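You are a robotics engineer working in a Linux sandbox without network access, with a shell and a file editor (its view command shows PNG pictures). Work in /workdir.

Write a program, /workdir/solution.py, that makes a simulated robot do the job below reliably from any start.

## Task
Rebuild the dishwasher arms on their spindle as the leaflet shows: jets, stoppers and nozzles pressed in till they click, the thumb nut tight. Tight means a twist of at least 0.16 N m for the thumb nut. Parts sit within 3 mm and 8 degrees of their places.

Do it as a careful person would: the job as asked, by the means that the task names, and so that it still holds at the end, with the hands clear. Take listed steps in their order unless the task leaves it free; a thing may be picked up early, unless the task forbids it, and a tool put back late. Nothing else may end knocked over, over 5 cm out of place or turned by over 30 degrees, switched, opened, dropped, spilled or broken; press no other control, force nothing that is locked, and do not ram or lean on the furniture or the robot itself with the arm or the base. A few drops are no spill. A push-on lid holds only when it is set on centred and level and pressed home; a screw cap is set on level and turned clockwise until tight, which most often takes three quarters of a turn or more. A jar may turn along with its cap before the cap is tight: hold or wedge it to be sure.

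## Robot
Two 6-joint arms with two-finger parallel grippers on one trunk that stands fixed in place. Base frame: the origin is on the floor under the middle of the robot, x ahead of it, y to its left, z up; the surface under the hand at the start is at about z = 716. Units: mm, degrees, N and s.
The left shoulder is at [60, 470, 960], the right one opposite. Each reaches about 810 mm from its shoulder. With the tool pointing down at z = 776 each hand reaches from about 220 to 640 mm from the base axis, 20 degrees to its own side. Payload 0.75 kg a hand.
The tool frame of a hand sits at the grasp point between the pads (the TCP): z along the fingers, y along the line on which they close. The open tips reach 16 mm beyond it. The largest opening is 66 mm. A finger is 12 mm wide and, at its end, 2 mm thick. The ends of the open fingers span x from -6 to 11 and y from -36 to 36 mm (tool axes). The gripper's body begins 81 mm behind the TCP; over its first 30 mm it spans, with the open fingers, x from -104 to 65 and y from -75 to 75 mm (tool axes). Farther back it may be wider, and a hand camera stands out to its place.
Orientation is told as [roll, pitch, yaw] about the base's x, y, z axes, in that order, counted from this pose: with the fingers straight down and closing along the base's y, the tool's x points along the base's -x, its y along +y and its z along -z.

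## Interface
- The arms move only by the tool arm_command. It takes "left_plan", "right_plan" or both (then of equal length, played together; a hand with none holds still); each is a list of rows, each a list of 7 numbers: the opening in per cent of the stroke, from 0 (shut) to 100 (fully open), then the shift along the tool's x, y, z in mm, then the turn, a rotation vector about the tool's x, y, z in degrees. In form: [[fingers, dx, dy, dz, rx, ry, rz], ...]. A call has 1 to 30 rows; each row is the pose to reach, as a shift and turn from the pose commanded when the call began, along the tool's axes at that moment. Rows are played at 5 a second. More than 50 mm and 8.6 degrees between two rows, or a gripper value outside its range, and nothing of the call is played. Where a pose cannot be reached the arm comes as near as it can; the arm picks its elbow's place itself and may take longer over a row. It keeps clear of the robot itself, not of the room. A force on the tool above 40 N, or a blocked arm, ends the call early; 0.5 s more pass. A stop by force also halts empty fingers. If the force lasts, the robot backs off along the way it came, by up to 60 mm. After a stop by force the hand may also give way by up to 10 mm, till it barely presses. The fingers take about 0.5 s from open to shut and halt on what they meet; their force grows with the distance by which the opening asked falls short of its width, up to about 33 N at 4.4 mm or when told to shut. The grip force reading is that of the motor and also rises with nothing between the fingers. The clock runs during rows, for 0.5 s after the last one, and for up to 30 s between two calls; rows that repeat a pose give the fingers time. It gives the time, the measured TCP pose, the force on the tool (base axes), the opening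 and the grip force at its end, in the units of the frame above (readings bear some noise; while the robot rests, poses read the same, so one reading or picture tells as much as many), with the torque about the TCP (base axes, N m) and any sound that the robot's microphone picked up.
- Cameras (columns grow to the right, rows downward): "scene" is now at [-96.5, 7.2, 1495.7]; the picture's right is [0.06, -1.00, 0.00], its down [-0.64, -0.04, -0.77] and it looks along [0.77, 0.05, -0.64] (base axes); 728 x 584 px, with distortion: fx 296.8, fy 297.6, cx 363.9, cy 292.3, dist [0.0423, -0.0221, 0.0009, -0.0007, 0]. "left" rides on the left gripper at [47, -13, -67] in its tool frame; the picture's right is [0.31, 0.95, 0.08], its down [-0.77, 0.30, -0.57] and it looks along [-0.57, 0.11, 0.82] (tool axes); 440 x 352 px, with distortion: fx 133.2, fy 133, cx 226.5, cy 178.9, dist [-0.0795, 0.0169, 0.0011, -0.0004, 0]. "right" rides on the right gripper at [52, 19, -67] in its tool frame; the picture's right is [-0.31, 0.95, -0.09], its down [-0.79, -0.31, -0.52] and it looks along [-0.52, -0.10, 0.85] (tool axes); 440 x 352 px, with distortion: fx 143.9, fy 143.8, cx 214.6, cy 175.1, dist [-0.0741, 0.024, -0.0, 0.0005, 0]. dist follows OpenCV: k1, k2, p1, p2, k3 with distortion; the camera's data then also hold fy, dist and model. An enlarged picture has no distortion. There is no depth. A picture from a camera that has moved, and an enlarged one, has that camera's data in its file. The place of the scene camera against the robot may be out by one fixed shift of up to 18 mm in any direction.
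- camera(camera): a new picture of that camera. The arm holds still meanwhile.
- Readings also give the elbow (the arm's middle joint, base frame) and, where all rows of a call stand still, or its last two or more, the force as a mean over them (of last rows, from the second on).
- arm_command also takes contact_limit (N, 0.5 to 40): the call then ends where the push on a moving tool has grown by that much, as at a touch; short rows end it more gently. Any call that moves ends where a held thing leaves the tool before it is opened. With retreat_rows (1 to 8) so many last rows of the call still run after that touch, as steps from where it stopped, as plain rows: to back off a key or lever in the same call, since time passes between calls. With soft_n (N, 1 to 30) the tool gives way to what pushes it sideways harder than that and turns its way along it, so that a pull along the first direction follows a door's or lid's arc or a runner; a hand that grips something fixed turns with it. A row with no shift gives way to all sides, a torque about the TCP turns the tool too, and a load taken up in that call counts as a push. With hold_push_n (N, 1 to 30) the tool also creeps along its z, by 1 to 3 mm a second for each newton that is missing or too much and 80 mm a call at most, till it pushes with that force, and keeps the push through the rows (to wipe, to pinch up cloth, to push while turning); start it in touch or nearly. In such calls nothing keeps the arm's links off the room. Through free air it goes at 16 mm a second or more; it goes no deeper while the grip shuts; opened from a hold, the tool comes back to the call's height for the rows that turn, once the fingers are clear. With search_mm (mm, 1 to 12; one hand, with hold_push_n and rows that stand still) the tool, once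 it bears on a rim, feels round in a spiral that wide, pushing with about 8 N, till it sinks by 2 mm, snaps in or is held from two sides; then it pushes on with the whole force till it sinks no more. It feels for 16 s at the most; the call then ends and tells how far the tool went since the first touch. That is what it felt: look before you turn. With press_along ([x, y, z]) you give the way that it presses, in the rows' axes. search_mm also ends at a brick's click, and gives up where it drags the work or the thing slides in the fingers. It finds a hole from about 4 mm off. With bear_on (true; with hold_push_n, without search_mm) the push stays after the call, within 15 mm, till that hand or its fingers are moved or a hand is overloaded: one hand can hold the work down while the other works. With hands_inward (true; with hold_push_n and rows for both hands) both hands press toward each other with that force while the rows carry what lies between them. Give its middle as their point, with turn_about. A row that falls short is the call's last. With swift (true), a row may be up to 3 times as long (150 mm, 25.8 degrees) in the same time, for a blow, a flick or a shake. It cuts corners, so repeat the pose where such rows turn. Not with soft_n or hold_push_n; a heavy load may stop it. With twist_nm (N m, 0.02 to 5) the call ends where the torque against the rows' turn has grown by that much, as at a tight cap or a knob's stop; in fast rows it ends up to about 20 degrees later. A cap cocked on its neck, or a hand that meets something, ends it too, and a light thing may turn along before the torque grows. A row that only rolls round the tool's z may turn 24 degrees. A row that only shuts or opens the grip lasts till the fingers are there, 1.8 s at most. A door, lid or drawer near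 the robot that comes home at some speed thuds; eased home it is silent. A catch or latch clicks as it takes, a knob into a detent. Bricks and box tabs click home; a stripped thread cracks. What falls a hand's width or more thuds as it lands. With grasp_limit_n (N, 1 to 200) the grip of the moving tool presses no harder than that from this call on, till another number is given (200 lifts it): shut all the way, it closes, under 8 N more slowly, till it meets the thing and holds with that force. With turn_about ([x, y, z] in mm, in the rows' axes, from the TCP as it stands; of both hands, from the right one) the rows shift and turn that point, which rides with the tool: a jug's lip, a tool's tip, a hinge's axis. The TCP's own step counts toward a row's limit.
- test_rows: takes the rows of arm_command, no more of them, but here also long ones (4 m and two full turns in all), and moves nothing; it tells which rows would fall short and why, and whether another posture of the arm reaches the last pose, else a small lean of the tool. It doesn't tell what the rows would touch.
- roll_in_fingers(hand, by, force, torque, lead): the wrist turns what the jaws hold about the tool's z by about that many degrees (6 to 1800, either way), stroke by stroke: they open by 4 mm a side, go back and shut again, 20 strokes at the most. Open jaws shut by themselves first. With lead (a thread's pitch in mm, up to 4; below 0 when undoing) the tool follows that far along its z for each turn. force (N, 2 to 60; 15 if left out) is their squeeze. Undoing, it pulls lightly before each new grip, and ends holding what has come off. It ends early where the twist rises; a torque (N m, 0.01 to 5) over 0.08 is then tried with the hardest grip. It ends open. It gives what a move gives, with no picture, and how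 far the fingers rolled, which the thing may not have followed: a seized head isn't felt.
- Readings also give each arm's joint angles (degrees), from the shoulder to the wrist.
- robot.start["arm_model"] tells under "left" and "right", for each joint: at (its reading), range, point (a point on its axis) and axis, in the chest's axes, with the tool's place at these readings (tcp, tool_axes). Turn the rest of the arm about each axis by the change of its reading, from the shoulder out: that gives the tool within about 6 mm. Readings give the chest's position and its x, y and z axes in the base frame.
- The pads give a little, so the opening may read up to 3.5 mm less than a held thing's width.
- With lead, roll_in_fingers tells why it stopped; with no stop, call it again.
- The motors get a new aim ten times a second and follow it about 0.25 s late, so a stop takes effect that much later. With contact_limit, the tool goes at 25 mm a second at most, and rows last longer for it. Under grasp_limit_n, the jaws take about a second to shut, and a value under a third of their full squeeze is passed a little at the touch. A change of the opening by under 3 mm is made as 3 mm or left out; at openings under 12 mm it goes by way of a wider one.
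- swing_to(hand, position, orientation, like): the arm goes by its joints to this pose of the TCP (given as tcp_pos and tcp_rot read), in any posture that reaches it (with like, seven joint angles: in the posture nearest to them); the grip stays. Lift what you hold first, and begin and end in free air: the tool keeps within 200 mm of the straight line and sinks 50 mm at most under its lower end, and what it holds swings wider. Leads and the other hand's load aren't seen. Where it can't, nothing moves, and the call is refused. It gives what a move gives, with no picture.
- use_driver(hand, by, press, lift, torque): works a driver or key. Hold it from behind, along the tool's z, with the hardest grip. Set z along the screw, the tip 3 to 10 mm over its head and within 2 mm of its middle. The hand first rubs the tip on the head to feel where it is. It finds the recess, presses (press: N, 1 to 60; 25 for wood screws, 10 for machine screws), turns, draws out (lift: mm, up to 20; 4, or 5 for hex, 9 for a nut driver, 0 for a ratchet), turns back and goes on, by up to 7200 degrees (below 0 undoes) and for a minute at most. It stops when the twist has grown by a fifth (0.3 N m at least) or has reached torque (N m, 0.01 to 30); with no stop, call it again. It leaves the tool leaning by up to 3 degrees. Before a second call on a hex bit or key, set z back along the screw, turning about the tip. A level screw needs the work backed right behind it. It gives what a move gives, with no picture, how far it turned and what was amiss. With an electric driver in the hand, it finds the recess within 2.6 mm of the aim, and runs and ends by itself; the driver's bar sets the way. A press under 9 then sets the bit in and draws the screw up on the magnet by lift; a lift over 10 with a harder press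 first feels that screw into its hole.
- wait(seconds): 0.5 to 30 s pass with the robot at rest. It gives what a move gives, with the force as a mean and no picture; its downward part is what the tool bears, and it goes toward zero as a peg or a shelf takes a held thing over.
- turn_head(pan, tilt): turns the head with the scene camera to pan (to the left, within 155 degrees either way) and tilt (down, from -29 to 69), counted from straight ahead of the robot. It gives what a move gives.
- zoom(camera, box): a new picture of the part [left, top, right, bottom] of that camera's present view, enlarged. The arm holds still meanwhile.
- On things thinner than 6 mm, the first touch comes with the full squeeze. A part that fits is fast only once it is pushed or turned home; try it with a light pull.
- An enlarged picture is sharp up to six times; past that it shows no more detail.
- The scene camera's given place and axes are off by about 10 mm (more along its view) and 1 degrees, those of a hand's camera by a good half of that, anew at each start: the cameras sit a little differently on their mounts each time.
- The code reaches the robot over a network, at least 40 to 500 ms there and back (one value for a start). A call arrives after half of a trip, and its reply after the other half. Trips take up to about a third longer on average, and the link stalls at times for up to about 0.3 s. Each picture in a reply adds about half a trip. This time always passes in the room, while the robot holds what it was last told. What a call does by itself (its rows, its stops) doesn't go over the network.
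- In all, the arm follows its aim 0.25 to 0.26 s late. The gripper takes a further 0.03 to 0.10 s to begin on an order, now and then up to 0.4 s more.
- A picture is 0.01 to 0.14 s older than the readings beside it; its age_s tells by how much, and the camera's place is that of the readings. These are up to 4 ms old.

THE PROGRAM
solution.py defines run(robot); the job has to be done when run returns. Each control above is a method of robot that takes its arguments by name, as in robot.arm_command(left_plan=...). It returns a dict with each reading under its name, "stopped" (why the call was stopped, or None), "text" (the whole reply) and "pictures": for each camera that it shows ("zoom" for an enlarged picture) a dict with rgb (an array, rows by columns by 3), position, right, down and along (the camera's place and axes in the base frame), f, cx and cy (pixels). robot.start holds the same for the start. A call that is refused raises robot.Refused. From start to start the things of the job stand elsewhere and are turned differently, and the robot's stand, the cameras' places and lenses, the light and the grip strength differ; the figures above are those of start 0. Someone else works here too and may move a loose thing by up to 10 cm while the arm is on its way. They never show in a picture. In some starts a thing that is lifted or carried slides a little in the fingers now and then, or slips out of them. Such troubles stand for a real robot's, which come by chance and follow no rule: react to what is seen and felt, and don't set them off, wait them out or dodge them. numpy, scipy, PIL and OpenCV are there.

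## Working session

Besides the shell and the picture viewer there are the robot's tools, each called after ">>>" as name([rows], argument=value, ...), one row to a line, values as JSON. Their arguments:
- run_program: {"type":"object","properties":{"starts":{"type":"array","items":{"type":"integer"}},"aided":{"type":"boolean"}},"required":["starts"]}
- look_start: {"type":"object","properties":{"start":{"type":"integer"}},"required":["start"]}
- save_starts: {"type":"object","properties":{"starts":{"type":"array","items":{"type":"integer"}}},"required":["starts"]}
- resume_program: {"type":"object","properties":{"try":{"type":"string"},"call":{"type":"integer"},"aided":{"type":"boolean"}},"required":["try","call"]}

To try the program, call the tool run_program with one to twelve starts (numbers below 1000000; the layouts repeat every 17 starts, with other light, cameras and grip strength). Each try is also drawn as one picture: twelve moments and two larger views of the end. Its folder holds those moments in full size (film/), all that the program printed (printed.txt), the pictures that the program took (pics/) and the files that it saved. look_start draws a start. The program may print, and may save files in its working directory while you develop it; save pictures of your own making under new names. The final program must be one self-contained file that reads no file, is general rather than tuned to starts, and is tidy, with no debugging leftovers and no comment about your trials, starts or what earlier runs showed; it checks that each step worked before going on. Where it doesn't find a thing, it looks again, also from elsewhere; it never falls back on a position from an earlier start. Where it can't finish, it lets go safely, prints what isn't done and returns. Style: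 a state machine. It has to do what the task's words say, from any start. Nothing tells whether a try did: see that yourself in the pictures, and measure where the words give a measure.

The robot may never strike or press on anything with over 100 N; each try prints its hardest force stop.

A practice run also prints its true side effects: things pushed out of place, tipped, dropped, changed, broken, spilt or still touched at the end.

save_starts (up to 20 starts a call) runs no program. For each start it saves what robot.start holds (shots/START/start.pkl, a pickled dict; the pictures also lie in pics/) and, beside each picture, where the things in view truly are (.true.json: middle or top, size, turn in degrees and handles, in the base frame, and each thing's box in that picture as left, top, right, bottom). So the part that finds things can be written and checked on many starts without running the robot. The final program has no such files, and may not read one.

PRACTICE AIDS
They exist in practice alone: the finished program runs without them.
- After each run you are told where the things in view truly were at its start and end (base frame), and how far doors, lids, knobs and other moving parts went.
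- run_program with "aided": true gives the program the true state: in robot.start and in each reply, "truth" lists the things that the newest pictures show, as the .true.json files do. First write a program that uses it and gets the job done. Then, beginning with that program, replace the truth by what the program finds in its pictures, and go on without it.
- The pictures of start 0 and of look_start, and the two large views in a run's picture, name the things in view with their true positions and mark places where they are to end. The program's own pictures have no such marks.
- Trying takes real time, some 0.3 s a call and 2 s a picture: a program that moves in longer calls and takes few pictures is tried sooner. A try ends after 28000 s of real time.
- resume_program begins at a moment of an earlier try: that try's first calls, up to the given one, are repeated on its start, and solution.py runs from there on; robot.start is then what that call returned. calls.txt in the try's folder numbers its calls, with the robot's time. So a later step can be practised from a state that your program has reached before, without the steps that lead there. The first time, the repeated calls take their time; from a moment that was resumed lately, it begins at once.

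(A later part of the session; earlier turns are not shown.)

```bash
cd /workdir; d=$(ls -d runs/* | tail -1); echo $d; cut -c1-125 $d/printed.txt | sed 's/pos \[[^]]*\]//' ; ls $d/pics/*.png
```

```text
runs/004_start0
swing 3.3 err [ 1.1 -1.8  0.3]  rot [0.0, 0.4, 29.6] F [2.8, 1.7, 6.4] q [32.6, 15.5, 0.0, 100.8, 0
down 4.5 err [-0.4 -1.6  0.8]  rot [0.0, 0.5, 29.9] F [4.4, 2.6, 5.4] q [32.8, 25.9, 0.0, 106.7, 0.
wait 7.0 err [-0.2 -1.3 -0.9]  rot [0.0, 0.4, 29.9] F [3.9, 2.0, 5.5] q [32.8, 26.1, 0.0, 106.7, 0.
wait 9.6 err [-0.3 -1.3 -0.9]  rot [0.0, 0.4, 29.9] F [3.2, 2.5, 6.2] q [32.8, 26.1, 0.0, 106.7, 0.
wait 12.2 err [-0.3 -1.3 -0.9]  rot [0.0, 0.4, 29.9] F [3.2, 2.1, 5.1] q [32.8, 26.1, 0.0, 106.7, 0
ax0 1 13.0 err [-1.4 -1.5 -1.8]  rot [0.0, 0.6, 29.9] F [-4.1, -3.8, 4.7] q [32.8, 26.3, 0.0, 106.7
ax0 1 13.8 err [-3.3 -2.  -3.1]  rot [0.0, 0.8, 30.0] F [-8.6, -5.1, 3.8] q [32.8, 26.5, 0.0, 106.7
ax0 1 14.5 err [-4.7 -2.2 -4.7]  rot [0.0, 0.9, 30.2] F [-12.9, -7.0, 2.7] q [32.7, 26.7, 0.0, 106.
ax0 1 15.3 err [-4.8 -1.7 -5. ]  rot [0.0, 0.9, 30.2] F [-13.3, -7.9, 2.1] q [32.7, 26.9, 0.0, 106.
ax0 1 16.1 err [-5.8 -1.7 -5. ]  rot [0.0, 0.9, 30.2] F [-13.0, -6.8, 2.5] q [32.7, 26.9, 0.0, 106.
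ax0 1 16.9 err [-5.7 -1.9 -4.6]  rot [0.0, 0.9, 30.2] F [-13.2, -6.4, 3.1] q [32.7, 26.9, 0.0, 106.
ax0 -1 17.7 err [-4.2 -1.5 -5.1]  rot [0.0, 0.9, 30.2] F [-5.8, -2.3, 3.8] q [32.7, 27.1, 0.0, 106.
ax0 -1 18.4 err [-3.2 -1.5 -5.1]  rot [0.0, 0.9, 30.2] F [-3.5, -1.7, 2.5] q [32.7, 27.1, 0.0, 106.
ax0 -1 19.2 err [-2.2 -1.5 -5.1]  rot [0.0, 0.9, 30.2] F [1.1, 0.0, 1.7] q [32.7, 27.1, 0.0, 106.1,
ax0 -1 20.0 err [-1.2 -1.4 -5.1]  rot [0.0, 0.9, 30.2] F [6.5, 2.7, 1.8] q [32.7, 27.1, 0.0, 106.1,
ax0 -1 20.8 err [-1.8 -1.8 -5.6]  rot [0.0, 1.1, 30.2] F [8.1, 3.9, 2.0] q [32.8, 27.1, 0.0, 106.3,
ax0 -1 21.6 err [-1.7 -1.9 -6.3]  rot [0.0, 1.2, 30.1] F [8.0, 3.9, 1.6] q [32.8, 27.1, 0.0, 106.5,
ax0 -1 22.4 err [-1.3 -2.3 -7.3]  rot [0.0, 1.3, 30.1] F [8.3, 3.9, 0.9] q [32.8, 27.1, 0.0, 106.7,
ax0 -1 23.1 err [-2.  -2.  -7.9]  rot [0.0, 1.4, 30.1] F [8.5, 4.6, -0.3] q [32.9, 27.1, 0.0, 106.9
ax0 -1 23.9 err [-1.7 -2.1 -8.5]  rot [-0.1, 1.4, 30.1] F [9.4, 4.4, -0.6] q [33.0, 27.1, 0.0, 107.
ax0 -1 24.7 err [ -2.5  -3.5 -10.1]  rot [-0.1, 1.6, 30.1] F [9.8, 6.0, -1.6] q [33.0, 27.1, 0.0, 1
ax0 1 25.5 err [ -3.5  -3.5 -10.1]  rot [-0.1, 1.6, 30.1] F [5.1, 3.4, -2.7] q [33.0, 27.1, 0.0, 10
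ax0 1 26.3 err [ -4.5  -3.5 -10.1]  rot [-0.1, 1.6, 30.1] F [0.6, -0.9, -2.7] q [33.0, 27.1, 0.0, 1
ax0 1 27.1 err [ -5.5  -3.5 -10.1]  rot [-0.1, 1.6, 30.1] F [-3.9, -2.8, -2.9] q [33.0, 27.1, 0.0, 
ax0 1 27.8 err [ -6.7  -3.6 -10.1]  rot [-0.1, 1.7, 30.1] F [-9.0, -5.6, -1.5] q [33.0, 27.1, 0.0, 
ax1 1 28.6 err [-6.4 -4.5 -9.9]  rot [-0.1, 1.7, 30.1] F [-8.9, -5.9, -1.5] q [33.0, 27.1, 0.0, 107
ax1 1 29.4 err [-5.2 -4.6 -9. ]  rot [-0.1, 1.6, 30.1] F [-9.8, -6.1, -0.6] q [33.0, 27.1, 0.0, 107
ax1 1 30.2 err [-4.8 -5.1 -8.6]  rot [-0.1, 1.5, 30.1] F [-8.6, -6.8, -0.3] q [33.0, 27.1, 0.0, 107
ax1 1 31.0 err [-4.2 -4.5 -7.3]  rot [0.0, 1.3, 30.1] F [-10.0, -7.9, 0.7] q [33.2, 27.1, 0.0, 106.
ax1 1 31.8 err [-4.  -4.5 -6.9]  rot [0.0, 1.2, 30.1] F [-11.1, -8.0, 1.2] q [33.3, 27.1, 0.0, 106.
ax1 1 32.5 err [-3.9 -4.4 -6.4]  rot [0.0, 1.2, 30.1] F [-10.5, -8.1, 0.8] q [33.4, 27.1, 0.0, 106.
ax1 -1 33.3 err [-3.8 -3.3 -6.3]  rot [0.0, 1.2, 30.1] F [-5.5, -3.5, 0.9] q [33.4, 27.1, 0.0, 106.
ax1 -1 34.1 err [-3.8 -2.3 -6.3]  rot [0.0, 1.2, 30.1] F [-3.1, -1.4, -0.4] q [33.4, 27.1, 0.0, 106
ax1 -1 34.9 err [-3.8 -1.3 -6.3]  rot [0.0, 1.2, 30.1] F [-0.3, 1.4, 1.1] q [33.4, 27.1, 0.0, 106.5
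ax1 -1 35.7 err [-3.8 -0.3 -6.3]  rot [0.0, 1.2, 30.1] F [-0.9, 0.2, 2.2] q [33.4, 27.1, 0.0, 106.5
ax1 -1 36.5 err [-3.5  0.2 -6.3]  rot [0.0, 1.2, 30.1] F [0.6, 2.5, 1.3] q [33.3, 27.1, 0.0, 106.5,
ax1 -1 37.2 err [-2.7  0.  -6.4]  rot [0.0, 1.2, 30.1] F [4.5, 3.4, 0.7] q [33.1, 27.1, 0.0, 106.5,
ax1 -1 38.0 err [-2.7 -0.2 -6.6]  rot [0.0, 1.2, 30.1] F [6.6, 6.1, 1.1] q [33.0, 27.1, 0.0, 106.6,
ax1 -1 38.8 err [-2.7  0.1 -7.1]  rot [0.0, 1.3, 30.2] F [6.7, 6.0, -0.4] q [32.9, 27.1, 0.0, 106.7
ax1 -1 39.6 err [-3.4 -0.3 -7.8]  rot [0.0, 1.4, 30.2] F [8.4, 6.8, 0.4] q [32.8, 27.1, 0.0, 106.9,
ax1 -1 40.4 err [-2.8 -0.6 -8. ]  rot [0.0, 1.4, 30.2] F [8.2, 5.9, -0.7] q [32.6, 27.0, 0.0, 107.0
ax1 1 41.2 err [-3.4 -2.  -8.5]  rot [0.0, 1.5, 30.2] F [5.1, 2.6, -1.3] q [32.6, 27.1, 0.0, 107.1,
ax1 1 41.9 err [-3.4 -3.  -8.5]  rot [0.0, 1.5, 30.2] F [4.4, 2.0, -0.8] q [32.6, 27.1, 0.0, 107.1,
ax1 1 42.7 err [-3.6 -3.7 -8.5]  rot [0.0, 1.5, 30.2] F [0.4, -1.6, -0.6] q [32.6, 27.1, 0.0, 107.1
ax1 1 43.5 err [-4.3 -3.6 -8.6]  rot [-0.1, 1.5, 30.2] F [-2.9, -2.7, 0.4] q [32.8, 27.1, 0.0, 107.
ax2 1 44.3 err [-4.3 -3.6 -9.6]  rot [-0.1, 1.5, 30.1] F [-6.3, -4.7, -2.0] q [32.8, 27.1, 0.0, 107
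ax2 1 45.1 err [ -4.8  -4.  -10.3]  rot [-0.1, 1.7, 30.1] F [-1.5, -2.0, -3.7] q [32.8, 27.1, 0.0, 
ax2 1 45.9 err [ -5.1  -4.2 -11.3]  rot [-0.1, 1.8, 30.1] F [-0.3, -2.1, -4.0] q [32.8, 27.1, 0.0, 
ax2 1 46.6 err [ -5.2  -4.2 -12.3]  rot [-0.1, 1.9, 30.1] F [-0.7, -1.3, -4.0] q [32.8, 27.1, 0.0, 
ax2 1 47.4 err [ -6.   -4.6 -13.3]  rot [-0.1, 2.1, 30.1] F [-2.3, -1.4, -4.2] q [32.8, 27.1, 0.0, 
ax2 1 48.2 err [ -6.6  -4.9 -14.3]  rot [-0.1, 2.3, 30.1] F [1.7, 0.0, -6.5] q [32.8, 27.1, 0.0, 10
ax2 -1 49.0 err [ -6.7  -5.  -13.3]  rot [-0.1, 2.3, 30.1] F [1.0, -0.2, -4.4] q [32.8, 27.1, 0.0, 
ax2 -1 49.8 err [ -6.7  -5.  -12.3]  rot [-0.1, 2.3, 30.1] F [-4.2, -2.9, -5.0] q [32.8, 27.1, 0.0,
ax2 -1 50.5 err [ -6.7  -5.  -11.3]  rot [-0.1, 2.3, 30.1] F [-5.0, -2.5, -2.6] q [32.8, 27.1, 0.0,
ax2 -1 51.3 err [ -6.1  -4.6 -10.3]  rot [-0.1, 2.1, 30.1] F [-4.7, -3.9, -1.5] q [32.8, 27.1, 0.0,
ax2 -1 52.1 err [-5.1 -3.9 -9.6]  rot [-0.1, 1.8, 30.1] F [0.9, -0.3, 0.4] q [32.8, 27.1, 0.0, 107.
ax2 -1 52.9 err [-4.9 -3.8 -8.6]  rot [-0.1, 1.7, 30.1] F [-3.7, -3.0, 1.0] q [32.8, 27.1, 0.0, 107
ax2 -1 53.7 err [-4.6 -3.7 -7.5]  rot [-0.1, 1.6, 30.1] F [-4.7, -3.9, 1.7] q [32.8, 27.1, 0.0, 107
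ax2 -1 54.5 err [-4.  -3.4 -6.4]  rot [0.0, 1.4, 30.1] F [-3.2, -3.7, 3.1] q [32.8, 27.1, 0.0, 107.
ax2 -1 55.3 err [-3.8 -3.2 -5.4]  rot [0.0, 1.3, 30.1] F [-6.2, -6.6, 3.5] q [32.8, 27.1, 0.0, 107.
ax2 -1 56.0 err [-3.5 -2.5 -4.5]  rot [0.0, 1.1, 30.1] F [-2.7, -2.1, 5.1] q [32.8, 27.1, 0.0, 107.
ax2 1 56.8 err [-3.4 -2.5 -5.5]  rot [0.0, 1.1, 30.1] F [-1.9, -2.7, 2.8] q [32.8, 27.1, 0.0, 107.1
ax2 1 57.6 err [-3.4 -2.5 -6.5]  rot [0.0, 1.1, 30.1] F [-3.1, -2.0, 0.5] q [32.8, 27.1, 0.0, 107.1
ax2 1 58.4 err [-3.5 -2.5 -7.5]  rot [0.0, 1.1, 30.1] F [-2.3, -2.9, -0.3] q [32.8, 27.1, 0.0, 107.
ax2 1 59.2 err [-3.9 -2.8 -8.5]  rot [0.0, 1.2, 30.1] F [-2.0, -1.2, -1.1] q [32.8, 27.1, 0.0, 107.
 60.8 err [ -4.5   0.2 -12.4]  rot [-0.3, 1.6, 0.4] F [9.9, 2.7, -7.8] q [11.5, 18.3, 0.0, 115.7, 0
 62.1 err [0.2 2.7 0.5]  rot [0.0, 0.1, 0.0] F [4.5, 1.4, 4.4] q [8.9, 23.7, 0.0, 119.7, 0.0, 36.9,
 63.8 err [ -5.7   1.7 -11.8]  rot [-0.3, 1.7, 0.0] F [10.1, 2.8, -8.6] q [8.9, 22.4, 0.0, 119.7, 0
 67.4 err [-1.7 -4.5 -7. ]  rot [0.1, 1.1, 39.6] F [-17.0, -15.9, -2.8] q [40.2, 41.5, 0.0, 58.6, 0
runs/004_start0/pics/000_left.png
runs/004_start0/pics/000_right.png
runs/004_start0/pics/000_scene.png
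runs/004_start0/pics/078_right.png
runs/004_start0/pics/079_zoom.png
runs/004_start0/pics/080_zoom.png
runs/004_start0/pics/083_right.png
runs/004_start0/pics/084_zoom.png
runs/004_start0/pics/085_zoom.png
runs/004_start0/pics/087_right.png
runs/004_start0/pics/088_zoom.png
runs/004_start0/pics/092_right.png
runs/004_start0/pics/093_zoom.png
runs/004_start0/pics/094_zoom.png
runs/004_start0/pics/095_zoom.png
```

```bash
cd /workdir; cat > dev/mont.py <<'EOF'
import sys
from PIL import Image, ImageDraw
out=sys.argv[1];n=int(sys.argv[2]);fs=sys.argv[3:]
ims=[Image.open(f).convert('RGB') for f in fs]
W,H=ims[0].size
M=Image.new('RGB',(W*n,H*((len(ims)+n-1)//n)))
for i,im in enumerate(ims):
    im=im.resize((W,H));ImageDraw.Draw(im).text((3,3),fs[i].split('/')[-1][:-4],fill=(255,0,255))
    M.paste(im,((i%n)*W,(i//n)*H))
M.save(out)
EOF
python3 dev/mont.py pics/m.png 3 runs/004_start0/pics/0{78,79,80,83,84,85,92,93,94,87,88,95}*.png
```

```text
(no output)
```

View /workdir/pics/m.png

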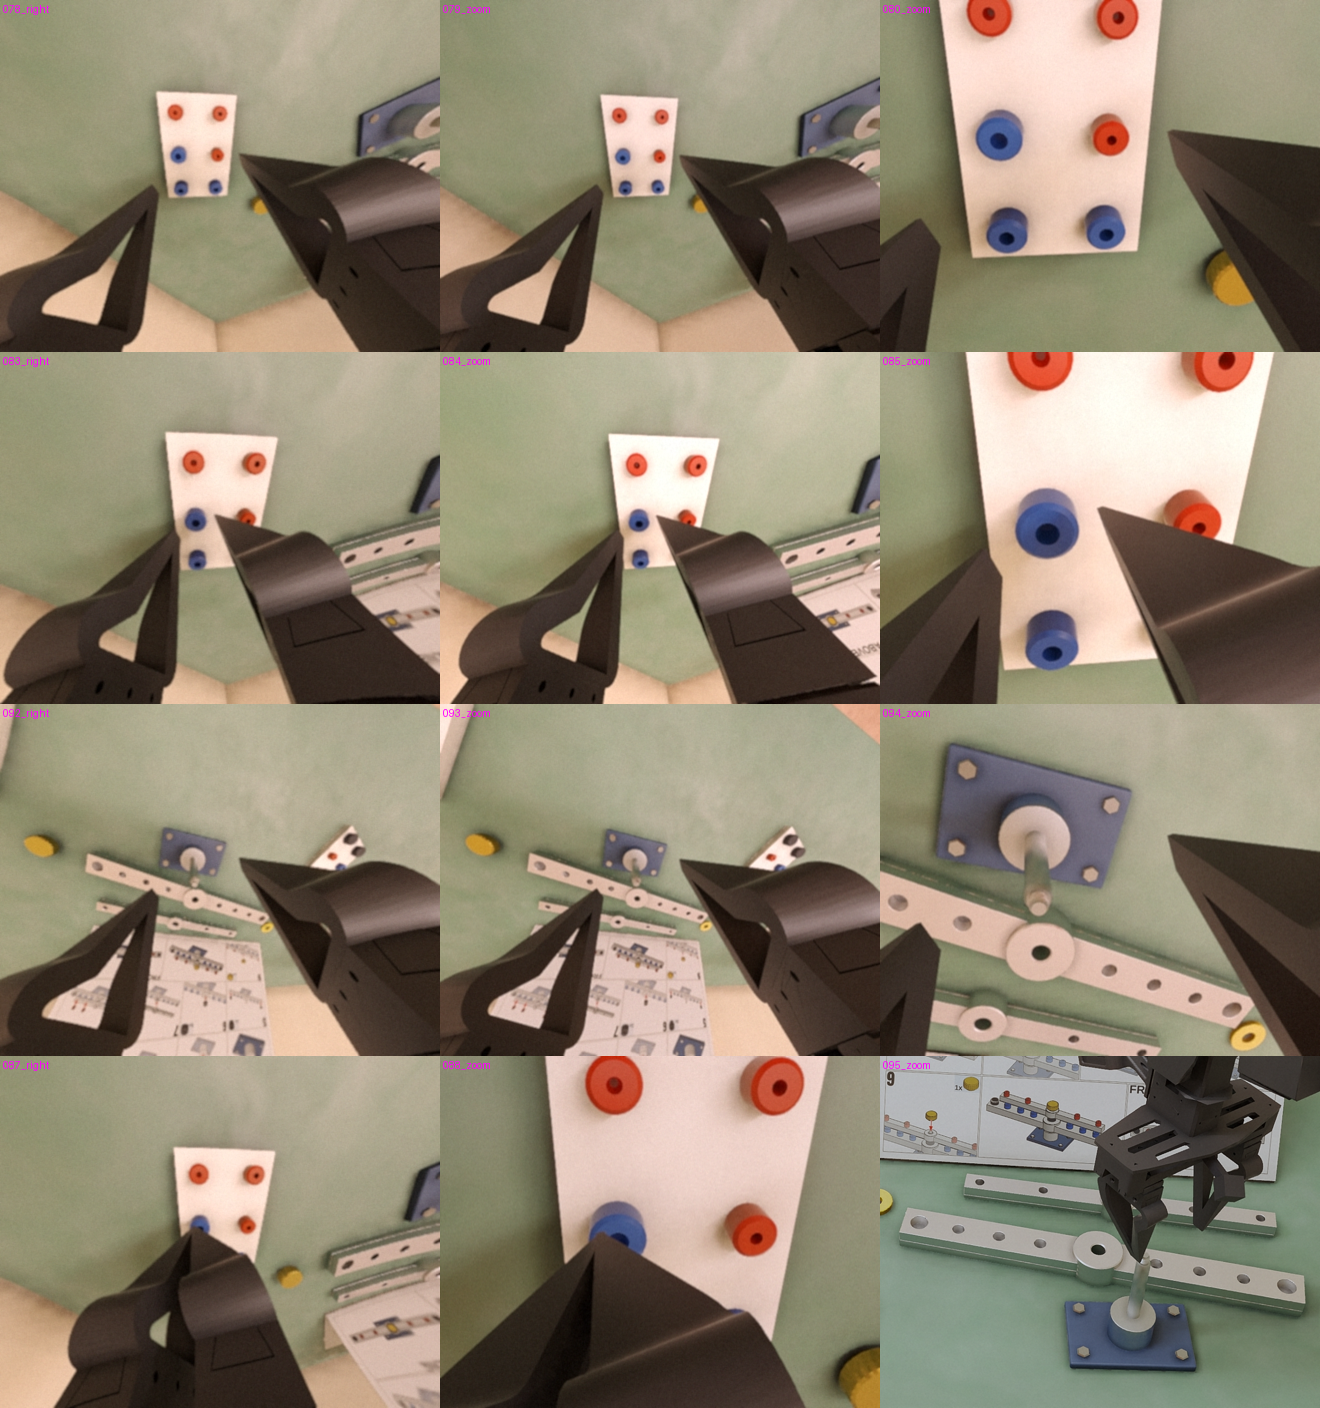

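```bash
cd /workdir; python3 dev/mont.py pics/m.png 2 runs/003_start0/pics/00{5,6,7,8}*.png
```

```text
(no output)
```

View /workdir/pics/m.png

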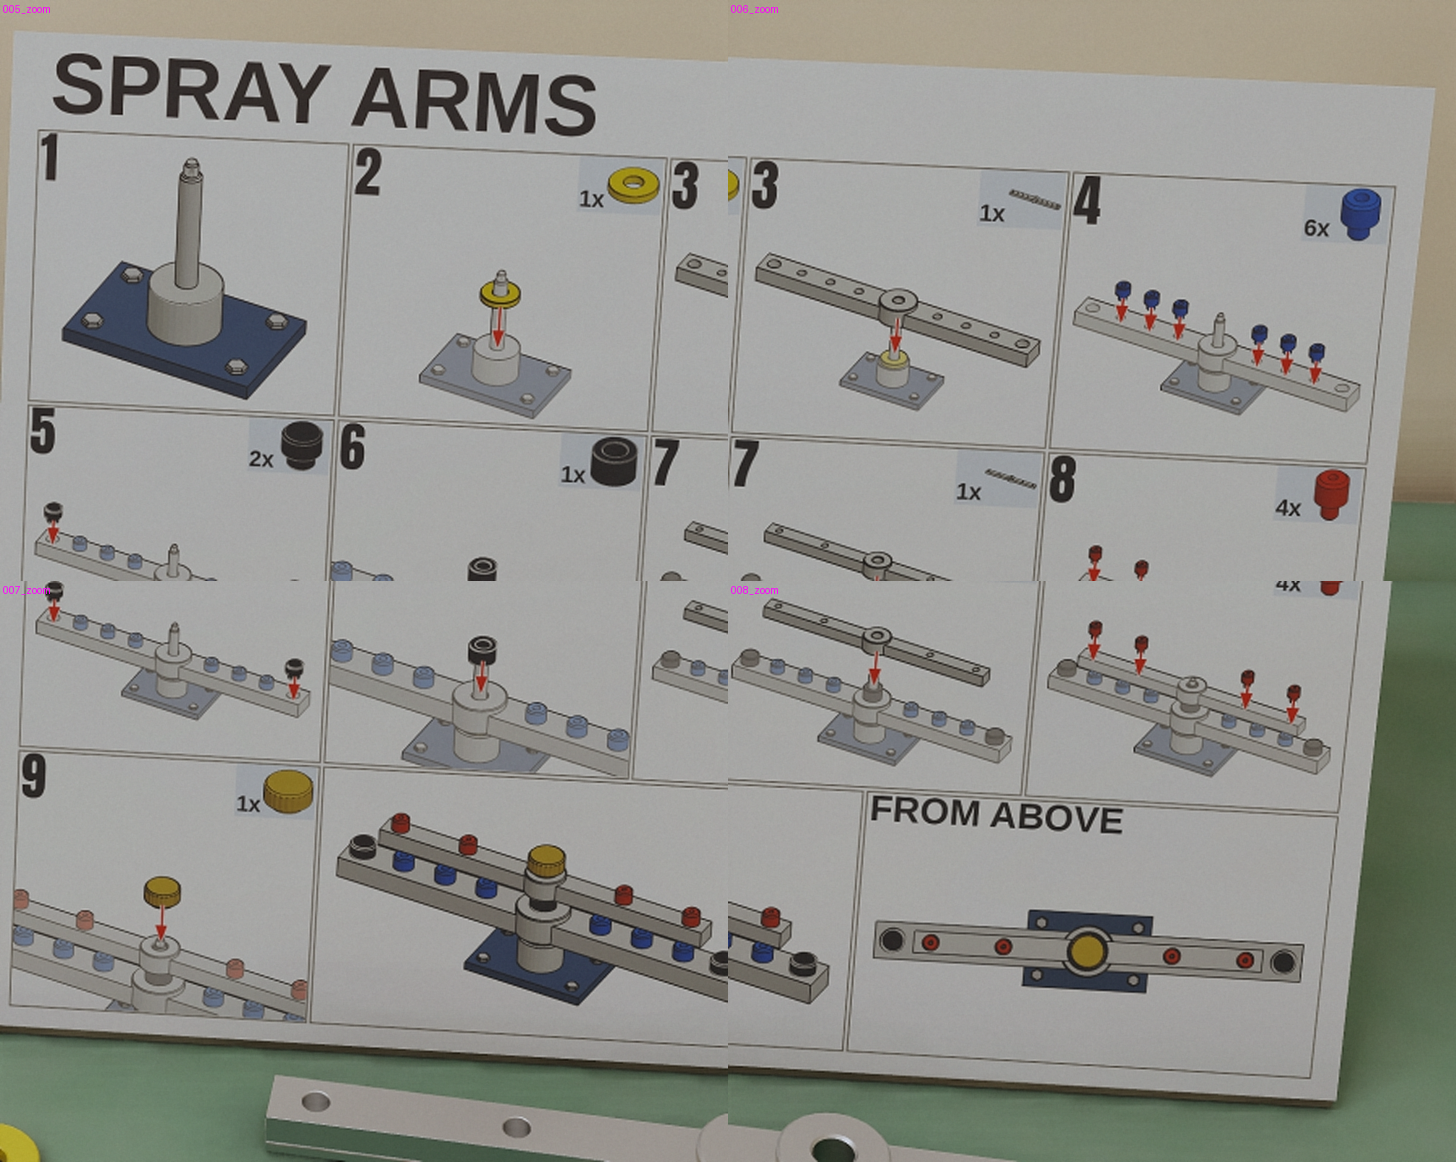

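```bash
cd /workdir; cat > dev/kin0.py <<'EOF'
import numpy as np, pickle, time
from scipy.spatial.transform import Rotation as Ro
D=np.diag([-1.,1,-1])
def rot(rpy): return Ro.from_euler('xyz',rpy,degrees=True).as_matrix()@D
def rpy(R): return Ro.from_matrix(R@D).as_euler('xyz',degrees=True)
def rv(w): return Ro.from_rotvec(w).as_matrix()
def lg(R): return Ro.from_matrix(R).as_rotvec()
IDX=[0,1,3,4,5,6]
class Kin:
    def __init__(s,start,h):
        m=start['arm_model'][h];c=np.array([0,0,960.])
        s.q0=np.radians(m['at'])[IDX];s.P=np.array(m['point'])[IDX]+c;A=np.array(m['axis'])[IDX];s.A=A/np.linalg.norm(A,axis=1)[:,None]
        s.t=np.array(m['tcp'])+c;s.R=Ro.from_matrix(np.array(m['tool_axes']).T).as_matrix();s.lim=np.radians(m['range'])[IDX]
        s.S=s.P[1]
    def fk(s,q,jac=False):
        R=np.eye(3);t=np.zeros(3);ax=[];pt=[]
        for a,p,d in zip(s.A,s.P,q-s.q0):
            ax.append(R@a);pt.append(R@p+t)
            Q=rv(a*d);t=t+R@(p-Q@p);R=R@Q
        p=R@s.t+t;R=R@s.R
        if not jac:return p,R
        ax=np.array(ax);pt=np.array(pt)
        s.ax,s.pt=ax,pt
        return p,R,np.vstack([np.cross(ax,p-pt).T,ax.T])
    def ik(s,p,R,q):
        q=q.copy()
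        for i in range(100):
            p0,R0,J=s.fk(q,True);e=np.r_[p-p0,200*lg(R@R0.T)]
            if np.abs(e).max()<1e-3:return q
            J[3:]*=200;d=np.linalg.solve(J.T@J+1*np.eye(6),J.T@e);d*=min(1,.3/np.abs(d).max())
            q=np.clip(q+d,s.lim[:,0],s.lim[:,1])
        return None
class H:
    def __init__(s,robot,h,log):
        s.r=robot;s.h=h;s.last=robot.start;s.k=Kin(robot.start,h);s.g=100;s.log=log;s.qc=s.k.q0.copy()
    def rec(s,tag):
        s.log.append(dict(h=s.h,tag=tag,p=s.p.copy(),R=s.R.copy(),qc=s.qc.copy(),r={k:v for k,v in s.last.items() if k not in('pictures','text')}))
    def swing(s,p,R):
        s.qc=s.k.ik(np.array(p,float),R,s.qc)
        s.last=s.r.swing_to(hand=s.h,position=list(map(float,p)),orientation=list(map(float,rpy(R))),like=list(np.insert(np.degrees(s.qc),2,0)));s.p=np.array(p,float);s.R=R;s.rec('swing')
    def pose(s,p,tilt=0,roll=0):
        d=np.array(p)[:2]-s.k.S[:2];az=np.arctan2(d[1],d[0])
        return rv([0,0,az])@rv([0,-np.radians(tilt),0])@rv([0,0,np.radians(roll)])@D
    def move(s,p=None,R=None,g=None,step=40,hold=0,tag='',**kw):
        p=s.p if p is None else np.array(p,float);R=s.R if R is None else R
        qc=s.k.ik(p,R,s.qc)
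        if qc is None: print('unreachable',s.h,p);return None
        s.qc=qc
        if g is not None:s.g=g
        d=s.R.T@(p-s.p);w=np.degrees(lg(s.R.T@R))
        n=int(max(1,np.ceil(np.linalg.norm(d)/step),np.ceil(np.linalg.norm(w)/8)))
        rows=[[s.g,*(d*k/n),*(w*k/n)] for k in range(1,n+1)]
        rows+=[rows[-1]]*hold
        s.last=s.r.arm_command(**{s.h+'_plan':[[float(v) for v in r] for r in rows]},**kw);s.p=p;s.R=R;s.rec(tag)
        return s.last
    def moveq(s,q,**kw): return s.move(*s.k.fk(q),**kw)
EOF
cat dev/kin0.py - > solution.py <<'EOF'
def run(robot):
    log=[];rng=np.random.default_rng(0)
    L=H(robot,'left',log);R=H(robot,'right',log)
    L.swing([300,480,1050],rot([0,0,0]))
    R.swing([300,-480,1050],rot([0,0,0]))
    for A,sg in ((R,-1),(L,1)):
        for p,t in (([400,400*sg,880],0),([450,150*sg,900],0),([450,-50*sg,900],25)):
            A.move(p,A.pose(p,t),tag='big')
            q0=A.qc.copy()
            for k in [1,2,3,4,3,2,1,0,-1,-2,-3,-4,-3,-2,-1,0]:
                A.moveq(q0+np.radians(.5*k),tag='ramp')
            A.move(hold=5,tag='hold')
            for k in range(8):
                A.moveq(q0+np.radians(rng.normal(0,1.5,6)),tag='rnd')
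            A.move(hold=5,tag='hold')
        A.move([300,480*sg,1050],rot([0,0,0]),tag='big')
    pickle.dump((({k:v for k,v in robot.start.items() if k!='pictures'}),log),open('log.pkl','wb'))
EOF
```

```text
(no output)
```

>>> run_program(starts=[0,1], aided=true)

```text
start 0: the program ran to its end; ended at 160 s after 166 calls; force stops 0; side effects: none; picture: runs/005_start0/film.png
truly, at the start (base frame, mm): thrust washer middle [644.0, 125.0, 719.0], turned -57.0 degrees; wash arm middle [578.0, -95.0, 729.0], turned -99.0 degrees; spacer bush middle [511.0, 129.0, 724.0], turned -75.0 degrees; rinse arm middle [655.0, -119.0, 726.0], turned -96.0 degrees; wash jet middle [449.0, -437.0, 733.0], turned -52.0 degrees; wash jet middle [468.0, -397.0, 733.0], turned 75.0 degrees; wash jet middle [409.0, -418.0, 733.0], turned 62.0 degrees; wash jet middle [432.0, 196.0, 733.0], turned -122.0 degrees; wash jet middle [459.0, 139.0, 733.0], turned -38.0 degrees; wash jet middle [474.0, 181.0, 733.0], turned -157.0 degrees; clean-out stopper middle [375.0, 170.0, 733.0], turned 126.0 degrees; clean-out stopper middle [389.0, 211.0, 733.0], turned -65.0 degrees; rinse nozzle middle [368.0, -398.0, 733.0], turned 20.0 degrees; rinse nozzle middle [387.0, -359.0, 733.0], turned -50.0 degrees; rinse nozzle middle [417.0, 155.0, 733.0], turned -90.0 degrees; rinse nozzle middle [427.0, -378.0, 733.0], turned -61.0 degrees
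truly, at the end (base frame, mm): thrust washer middle [644.0, 125.0, 719.0], turned -57.0 degrees; wash arm middle [578.0, -95.0, 729.0], turned -99.0 degrees; spacer bush middle [511.0, 129.0, 724.0], turned -75.0 degrees; rinse arm middle [655.0, -119.0, 726.0], turned -96.0 degrees; wash jet middle [449.0, -437.0, 733.0], turned -52.0 degrees; wash jet middle [468.0, -397.0, 733.0], turned 75.0 degrees; wash jet middle [409.0, -418.0, 733.0], turned 62.0 degrees; wash jet middle [432.0, 196.0, 733.0], turned -122.0 degrees; wash jet middle [459.0, 139.0, 733.0], turned -38.0 degrees; wash jet middle [474.0, 181.0, 733.0], turned -157.0 degrees; clean-out stopper middle [375.0, 170.0, 733.0], turned 126.0 degrees; clean-out stopper middle [389.0, 211.0, 733.0], turned -65.0 degrees; rinse nozzle middle [368.0, -398.0, 733.0], turned 20.0 degrees; rinse nozzle middle [387.0, -359.0, 733.0], turned -50.0 degrees; rinse nozzle middle [417.0, 155.0, 733.0], turned -90.0 degrees; rinse nozzle middle [427.0, -378.0, 733.0], turned -61.0 degrees

start 1: the program ran to its end; ended at 179 s after 166 calls; force stops 0; side effects: none; picture: runs/005_start1/film.png
truly, at the start (base frame, mm): thrust washer middle [511.0, 231.0, 723.0], turned -70.0 degrees; wash arm middle [538.0, -88.0, 733.0], turned -73.0 degrees; spacer bush middle [569.0, 195.0, 728.0], turned -101.0 degrees; rinse arm middle [612.0, -88.0, 730.0], turned -84.0 degrees; wash jet middle [317.0, 130.0, 737.0], turned -48.0 degrees; wash jet middle [336.0, -385.0, 737.0], turned 130.0 degrees; wash jet middle [346.0, 164.0, 737.0], turned -126.0 degrees; wash jet middle [352.0, -426.0, 737.0], turned -171.0 degrees; wash jet middle [375.0, 198.0, 737.0], turned 43.0 degrees; wash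 jet middle [409.0, 170.0, 737.0], turned -74.0 degrees; clean-out stopper middle [419.0, -352.0, 737.0], turned -22.0 degrees; clean-out stopper middle [435.0, -392.0, 737.0], turned 76.0 degrees; rinse nozzle middle [351.0, 101.0, 737.0], turned 58.0 degrees; rinse nozzle middle [380.0, 136.0, 737.0], turned 24.0 degrees; rinse nozzle middle [377.0, -368.0, 737.0], turned -78.0 degrees; rinse nozzle middle [394.0, -409.0, 737.0], turned -51.0 degrees
truly, at the end (base frame, mm): thrust washer middle [511.0, 231.0, 723.0], turned -70.0 degrees; wash arm middle [538.0, -88.0, 733.0], turned -73.0 degrees; spacer bush middle [569.0, 195.0, 728.0], turned -101.0 degrees; rinse arm middle [612.0, -88.0, 730.0], turned -84.0 degrees; wash jet middle [317.0, 130.0, 737.0], turned -48.0 degrees; wash jet middle [336.0, -385.0, 737.0], turned 130.0 degrees; wash jet middle [346.0, 164.0, 737.0], turned -126.0 degrees; wash jet middle [352.0, -426.0, 737.0], turned -171.0 degrees; wash jet middle [375.0, 198.0, 737.0], turned 43.0 degrees; wash jet middle [409.0, 170.0, 737.0], turned -74.0 degrees; clean-out stopper middle [419.0, -352.0, 737.0], turned -22.0 degrees; clean-out stopper middle [435.0, -392.0, 737.0], turned 76.0 degrees; rinse nozzle middle [351.0, 101.0, 737.0], turned 58.0 degrees; rinse nozzle middle [380.0, 136.0, 737.0], turned 24.0 degrees; rinse nozzle middle [377.0, -368.0, 737.0], turned -78.0 degrees; rinse nozzle middle [394.0, -409.0, 737.0], turned -51.0 degrees
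```

```bash
cd /workdir; python3 -c "import matplotlib; print(matplotlib.__version__)"; cat > dev/an1.py <<'EOF'
import sys;sys.path.insert(0,'dev')
from kin0 import *
np.set_printoptions(suppress=True,linewidth=200,precision=2)
for run in sys.argv[1:]:
  st,log=pickle.load(open(run+'/log.pkl','rb'))
  for h in('right','left'):
    k=Kin(st,h);E=[];T=[];Q=[];fe=[];tags=[]
    for e in log:
        if e['h']!=h:continue
        r=e['r'];q=np.radians(r[h+'_joint angles'])[IDX];p,R,J=k.fk(q,True)
        fe.append(np.r_[r[h+'_tcp_pos']-p,np.degrees(lg(rot(r[h+'_tcp_rot'])@R.T))])
        J[:3]/=1000
        T.append(J.T@np.r_[r[h+'_wrist_force'],r[h+'_ft_torque']]);E.append(np.degrees(q-e['qc']));Q.append(np.degrees(q));tags.append(e['tag'])
    E=np.array(E);T=np.array(T);fe=np.array(fe)
    print(run,h,'fk',fe.mean(0),fe.std(0))
    big=[i for i,t in enumerate(tags) if t=='big']
    for a,b in zip(big,big[1:]):
        o=[]
        for j in range(6):
            c=np.polyfit(E[a:b,j],T[a:b,j],1);o.append([c[0]*57.3,-c[1]/c[0],np.std(T[a:b,j]-np.polyval(c,E[a:b,j])),E[a:b,j].min(),E[a:b,j].max()])
        o=np.array(o).T
        print(' q',Q[a].round(0),'K',o[0].round(0),'sag',o[1],'\n     min',o[3],'max',o[4],'res',o[2])
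    if h=='right' and run==sys.argv[1]:
        for i in range(big[1],big[2]):print(tags[i],E[i],T[i])
EOF
python3 dev/an1.py runs/005_start0 runs/005_start1
```

```text
runs/005_start0 right fk [-0.04 -0.   -0.09  0.    0.01  0.  ] [0.26 0.27 0.34 0.05 0.06 0.05]
 q [ 11.   8. 117.   0.  56.  -0.] K [ 45. 110. 351.  33. 112.  11.] sag [ 0.12  0.62  0.31  0.11 -0.02  0.02] 
     min [-0.63 -0.05 -0.31 -0.5  -0.66 -0.59] max [0.38 2.02 0.89 0.3  0.54 0.45] res [0.28 1.35 1.63 0.21 1.24 0.05]
 q [39. 33. 73.  0. 75.  0.] K [ 74.  68. 378.  18.  -4.   7.] sag [-0.01  0.62  0.51 -0.05  1.   -0.09] 
     min [-0.35 -0.1  -0.37 -0.45 -0.55 -0.45] max [0.33 2.63 1.54 0.31 0.6  0.45] res [0.29 2.16 2.19 0.23 2.4  0.05]
 q [53. 50. 47.  0. 60.  0.] K [ 70.  76. 282.  32. 408.  13.] sag [ 0.01  0.91  0.75  0.01 -0.09  0.04] 
     min [-0.33  0.06  0.16 -0.5  -0.54 -0.35] max [0.37 3.03 1.91 0.3  0.36 0.4 ] res [0.45 2.8  3.94 0.17 2.78 0.04]
big [-0.17  0.    1.33 -0.   -0.28  0.45] [-0.03  2.66  6.59  0.12  3.91  0.06]
ramp [-0.07  0.1   0.43 -0.3  -0.18 -0.15] [ 0.12 -1.61 -0.24 -0.11  0.45 -0.01]
ramp [-0.27  0.1   0.43 -0.2  -0.38 -0.45] [ 0.43 -1.96 -1.27  0.03 -0.32 -0.04]
ramp [-0.17  0.1   0.13 -0.1  -0.38 -0.05] [-0.42 -2.1  -1.7  -0.3  -0.62 -0.05]
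ramp [-0.07  0.5  -0.37 -0.1   0.02 -0.15] [-0.31 -2.23 -1.86 -0.21 -0.64 -0.02]
ramp [0.23 1.   0.33 0.3  0.42 0.15] [0.59 0.81 1.94 0.36 1.44 0.09]
ramp [0.13 1.5  0.63 0.1  0.02 0.35] [0.38 1.79 1.91 0.25 0.92 0.06]
ramp [ 0.23  1.9   0.63 -0.    0.22  0.05] [0.23 3.47 4.08 0.2  1.59 0.06]
ramp [0.13 2.4  1.13 0.1  0.22 0.15] [0.05 3.97 2.71 0.18 0.58 0.08]
ramp [ 0.13  2.5   0.93 -0.    0.22  0.25] [0.39 4.14 2.47 0.31 0.25 0.05]
ramp [ 0.23  2.5   1.03 -0.    0.02  0.05] [0.51 3.24 1.82 0.39 0.21 0.06]
ramp [0.13 2.3  1.23 0.1  0.02 0.05] [-0.05  3.83  2.13  0.18  0.21  0.07]
ramp [ 0.33  2.6   0.83 -0.2   0.32  0.45] [0.36 4.4  2.79 0.37 0.39 0.1 ]
ramp [-0.17  2.1   0.33 -0.   -0.18 -0.15] [-0.55 -1.29 -6.05 -0.38 -4.28  0.  ]
ramp [-0.17  1.6  -0.17 -0.1  -0.18 -0.25] [-0.6  -1.3  -4.36 -0.43 -3.22 -0.07]
ramp [-0.17  1.1   0.23 -0.4  -0.18 -0.25] [-0.68 -0.37 -0.83 -0.37 -0.74 -0.03]
ramp [-0.07  0.6   0.23 -0.3  -0.28  0.15] [-0.22 -2.8  -3.73 -0.26 -1.74 -0.12]
hold [-0.07  0.6   0.23 -0.3  -0.28  0.15] [ 0.22 -2.33 -3.53 -0.06 -1.81 -0.08]
rnd [-0.27 -0.07  0.29  0.31 -0.07 -0.14] [-0.52 -3.28 -3.05 -0.2  -0.86  0.02]
rnd [ 0.26  1.31  0.38 -0.45  0.6   0.14] [ 0.26 -0.18 -1.7   0.05 -1.07  0.01]
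rnd [-0.22  2.26  0.32  0.24 -0.47 -0.16] [-0.73 -1.16 -6.19 -0.19 -4.66  0.02]
rnd [-0.35  0.02  1.18  0.3   0.05 -0.38] [0.05 2.09 6.22 0.25 4.21 0.02]
rnd [ 0.02  2.63 -0.31 -0.12  0.32 -0.36] [ 0.39 -0.53 -5.66 -0.09 -4.08 -0.09]
rnd [ 0.06 -0.1   1.54 -0.05 -0.31 -0.02] [ 0.01  2.41  6.34 -0.06  4.25 -0.02]
rnd [ 0.15  1.96  0.86 -0.45  0.26 -0.39] [ 0.2   2.94  2.71 -0.05  1.06 -0.03]
rnd [-0.34  0.64  0.98  0.3  -0.55  0.3 ] [-0.47  2.41  5.7  -0.03  3.3   0.06]
hold [-0.34  0.64  0.88  0.1  -0.25  0.1 ] [-0.29  2.03  5.29  0.06  3.14  0.06]
runs/005_start0 left fk [-0.06 -0.02  0.    0.01  0.    0.  ] [0.28 0.23 0.35 0.05 0.05 0.05]
 q [ 11.   7. 118.   0.  56.  -0.] K [ 62. 109. 305.  38. 123.   2.] sag [ 0.04  0.54  0.3  -0.   -0.06 -0.15] 
     min [-0.34 -0.39 -0.42 -0.5  -0.54 -0.41] max [0.26 2.11 1.1  0.4  0.64 0.43] res [0.25 1.19 1.68 0.2  1.12 0.07]
 q [39. 33. 74. -0. 74.  0.] K [ 70.  73. 255.  35.   6.   6.] sag [-0.05  0.36  0.53 -0.07 -2.76  0.04] 
     min [-0.28 -0.4   0.1  -0.4  -0.89 -0.36] max [0.3  2.7  1.84 0.31 0.67 0.43] res [0.31 1.61 2.21 0.17 2.   0.03]
 q [53. 50. 47.  0. 60. -0.] K [ 33.  97.  63.  23. 193.  15.] sag [ 0.09  0.75  0.02  0.   -0.12 -0.01] 
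     min [-0.28 -0.6   0.19 -0.49 -0.81 -0.27] max [0.27 3.31 2.06 0.31 0.63 0.34] res [0.32 2.1  3.36 0.15 2.26 0.05]
runs/005_start1 right fk [-0.04 -0.03  0.02 -0.01  0.    0.  ] [0.24 0.25 0.34 0.05 0.05 0.05]
 q [ 11.   8. 118.   0.  56.  -0.] K [ 49. 101. 359.  32.  55.   5.] sag [-0.02  0.58  0.22  0.1  -0.05  0.15] 
     min [-0.43 -0.07 -0.29 -0.5  -0.44 -0.55] max [0.39 2.04 0.98 0.4  0.54 0.35] res [0.21 1.26 0.95 0.16 1.28 0.07]
 q [39. 33. 73.  0. 74.  0.] K [ 51.  63. 452.  38. -32.  10.] sag [ 0.02  0.7   0.51  0.05 -0.45 -0.08] 
     min [-0.34 -0.2  -0.19 -0.44 -0.59 -0.55] max [0.27 2.73 1.44 0.41 0.41 0.45] res [0.27 1.89 1.78 0.17 2.27 0.03]
 q [53. 50. 46.  0. 60.  0.] K [ 64.  88. 274.  23. 162.  16.] sag [ 0.02  0.95  0.5  -0.09 -0.02  0.07] 
     min [-0.23  0.17 -0.01 -0.4  -0.62 -0.25] max [0.27 3.23 1.6  0.3  0.64 0.5 ] res [0.37 2.71 3.22 0.17 2.68 0.04]
runs/005_start1 left fk [-0.01 -0.06  0.07 -0.   -0.01 -0.01] [0.25 0.25 0.28 0.04 0.05 0.05]
 q [ 12.   8. 117.   0.  56.   0.] K [ 56.  95. 332.  30. 168.   7.] sag [ 0.01  0.57  0.29 -0.01  0.04  0.08] 
     min [-0.31 -0.26 -0.31 -0.41 -0.35 -0.58] max [0.36 2.22 0.89 0.39 0.67 0.65] res [0.27 1.16 1.46 0.23 1.07 0.07]
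 q [39. 33. 73.  0. 74.  0.] K [ 67.  71. 311.  34.  87.   6.] sag [-0.14  0.62  0.47 -0.08 -0.06  0.12] 
     min [-0.27 -0.19 -0.16 -0.41 -0.98 -0.35] max [0.13 2.91 1.74 0.31 0.42 0.36] res [0.24 1.84 2.52 0.16 2.22 0.04]
 q [53. 49. 48.  0. 59. -0.] K [ 46.  58. 264.  20.  13.  14.] sag [-0.08  0.73  0.7  -0.03  1.12 -0.1 ] 
     min [-0.33 -0.47 -0.31 -0.34 -0.55 -0.42] max [0.26 3.31 2.39 0.4  0.45 0.25] res [0.29 2.48 2.82 0.14 3.02 0.05]Traceback (most recent call last):
  File "<string>", line 1, in <module>
    import matplotlib; print(matplotlib.__version__)
    ^^^^^^^^^^^^^^^^^
ModuleNotFoundError: No module named 'matplotlib'
```

```bash
cd /workdir; python3 - <<'EOF'
import json,numpy as np
def bp(f,u,v,z):
    c=json.load(open(f));d=np.array(c['right'])*(u-c['cx'])/c['f']+np.array(c['down'])*(v-c['cy'])/c['f']+np.array(c['along']);p=np.array(c['position']);return (p+d*(z-p[2])/d[2]).round(1)
f='runs/003_start0/pics/009_zoom.json'
print('hub',bp(f,360,203,742),bp(f,393,117,736))
print('plate',[bp(f,*p,724) for p in [(306,290),(508,294),(523,399),(314,394)]])
print('bolts',[bp(f,*p,728) for p in [(329,300),(486,303),(500,376),(336,372)]])
print('boss',[bp(f,418,312,z) for z in (750,754,758)],bp(f,381,312,754),bp(f,457,312,754))
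print('tip',[bp(f,438,213,z) for z in (826,830,834)])
print('wash',[bp(f,*p,736) for p in [(45,135),(32,175),(704,293),(702,246),(64,158),(130,170),(197,182),(265,194),(529,239),(601,252),(674,265)]])
print('rinse',[bp(f,*p,730) for p in [(143,79),(138,101),(656,167),(655,143),(165,92),(270,105),(519,137),(629,152)]])
f='runs/003_start0/pics/010_zoom.json'
print('nut2',bp(f,118,140,728),bp(f,181,140,728),'tray',[bp(f,*p,732) for p in [(348,263),(493,317),(363,531),(207,466)]])
f='runs/003_start0/pics/011_zoom.json'
print('nut',bp(f,143,136,728),bp(f,213,143,728))
EOF
cat dev/kin0.py - > solution.py <<'EOF'
def run(robot):
    log=[];rng=np.random.default_rng(1)
    L=H(robot,'left',log);R=H(robot,'right',log)
    L.swing([300,480,1050],rot([0,0,0]))
    R.swing([250,-560,1050],rot([0,0,0]))
    shots=[]
    def shot(A,box,tag):
        r=robot.zoom(camera=A.h if A else 'scene',box=box)
        shots.append(dict(h=A.h if A else 'scene',tag=tag,pic=r['pictures']['zoom'],i=len(log)-1))
    for box in ([350,300,475,400],[275,310,375,400],[470,330,570,420],[250,250,570,500]): shot(None,box,'scene')
    M=[90,60,350,268];F=[0,0,440,352];Z=[150,110,290,222]
    for A,sg in ((R,-1),(L,1)):
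        p=[300,-250,850] if sg<0 else [330,20,850]
        A.move([p[0],p[1],1000],A.pose(p,0));A.move(p)
        for g in (100,75,50,25,0):
            A.move(g=g,hold=3);shot(A,F,'fingerF');shot(A,M,'fingerM');shot(A,Z,'fingerZ')
        A.move(g=100)
        if sg<0:
            T=[([418,-398,790],0,0),([418,-398,800],20,0),([418,-398,800],-15,0),([418,-398,800],0,60),([418,-398,800],0,-60),([418,-398,800],0,120),([418,-398,800],0,-120),([418,-398,800],0,0),
               ([530,-340,770],0,0),([530,-340,770],25,0),([520,-340,880],0,0),
               ([475,-135,880],0,0),([475,-135,865],25,0),([475,-135,870],10,60),([475,-135,870],10,-60),([475,-135,870],15,-110),([475,-135,870],15,-30),
               ([550,-220,870],10,-30),([550,-220,800],10,-30),([600,-220,800],25,0),([550,-220,880],15,0),([570,-100,880],25,-20),([520,-30,880],30,0),([530,-10,810],35,0),([450,-50,880],25,0),([400,100,880],35,0),([400,120,820],35,0),([400,100,900],35,0),([400,-300,900],0,0)]
        else:
            T=[([424,175,850],0,0),([424,175,790],0,0),([424,175,800],20,0),([424,175,800],-15,0),([424,175,800],0,60),([424,175,800],0,-60),([424,175,800],0,120),([424,175,800],0,-120),([424,175,800],0,0),
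               ([511,129,780],10,0),([511,129,780],25,0),([560,310,790],20,0),([565,310,765],30,0),([540,250,800],20,0),([630,125,790],35,0),([590,40,800],35,0),([540,20,880],30,0),([460,-110,880],35,0),([440,-80,880],30,40),([400,100,900],0,0)]
        for p,t,ro in T:
            if A.move(p,A.pose(p,t,ro),hold=3,tag='pose') is None: continue
            shot(A,M,'pose');shot(A,Z,'poseZ')
        if sg<0:
            p=[418,-398,810];A.move(p,A.pose(p,0,0));q0=A.qc.copy()
            for k in [1,2,3,4,3,2,1,0,-1,-2,-3,-4,-3,-2,-1,0]:
                A.moveq(q0+np.radians(.5*k)*np.array([1,1,-1,1,1,1]),tag='ramp',hold=3);shot(A,M,'ramp')
            for k in range(14):
                A.moveq(q0+np.radians(rng.normal(0,1.2,6)),tag='rnd',hold=3);shot(A,M,'rnd')
        A.move([300,480*sg,1050],rot([0,0,0]),tag='big')
    pickle.dump((({k:v for k,v in robot.start.items() if k!='pictures'}),log,shots),open('log.pkl','wb'))
    print([e['r']['stopped'] for e in log if e['r']['stopped']])
EOF
```

```text
hub [ 597.9 -110.2  742. ] [ 676.1 -135.7  736. ]
plate [array([546.3, -78.7, 724. ]), array([ 550.8, -192.3,  724. ]), array([ 479.6, -191.4,  724. ]), array([475.6, -80.5, 724. ])]
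bolts [array([536.6, -90.8, 728. ]), array([ 540.2, -178.2,  728. ]), array([ 490.7, -180. ,  728. ]), array([487.7, -92.4, 728. ])]
boss [array([ 513.4, -135.6,  750. ]), array([ 510.1, -134.8,  754. ]), array([ 506.8, -134.1,  758. ])] [ 508.8 -115.   754. ] [ 511.4 -155.7  754. ]
tip [array([ 516.2, -136.7,  826. ]), array([ 512.5, -135.8,  830. ]), array([ 508.9, -134.9,  834. ])]
wash [array([646.8,  77.3, 736. ]), array([613.2,  82.3, 736. ]), array([ 548.5, -298. ,  736. ]), array([ 583., -304.,  736.]), array([628.3,  64.3, 736. ]), array([621. ,  24.3, 736. ]), array([613.9, -15.7, 736. ]), array([606.9, -55.8, 736. ]), array([ 581.9, -206.2,  736. ]), array([ 574.8, -245.8,  736. ]), array([ 567.8, -285.3,  736. ])]
rinse [array([706.3,  19.6, 730. ]), array([686.1,  22. , 730. ]), array([ 649.7, -291.9,  730. ]), array([ 670. , -295.1,  730. ]), array([695.3,   5.3, 730. ]), array([687.9, -60.7, 730. ]), array([ 669.8, -212.7,  730. ]), array([ 661.3, -277.8,  730. ])]
nut2 [597.6 320.2 728. ] [599.8 286.4 728. ] tray [array([519.3, 181.7, 732. ]), array([490.8, 105.4, 732. ]), array([371. , 149.4, 732. ]), array([399.2, 225.6, 732. ])]
nut [ 557.5 -346.3  728. ] [ 555.2 -380.2  728. ]
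```

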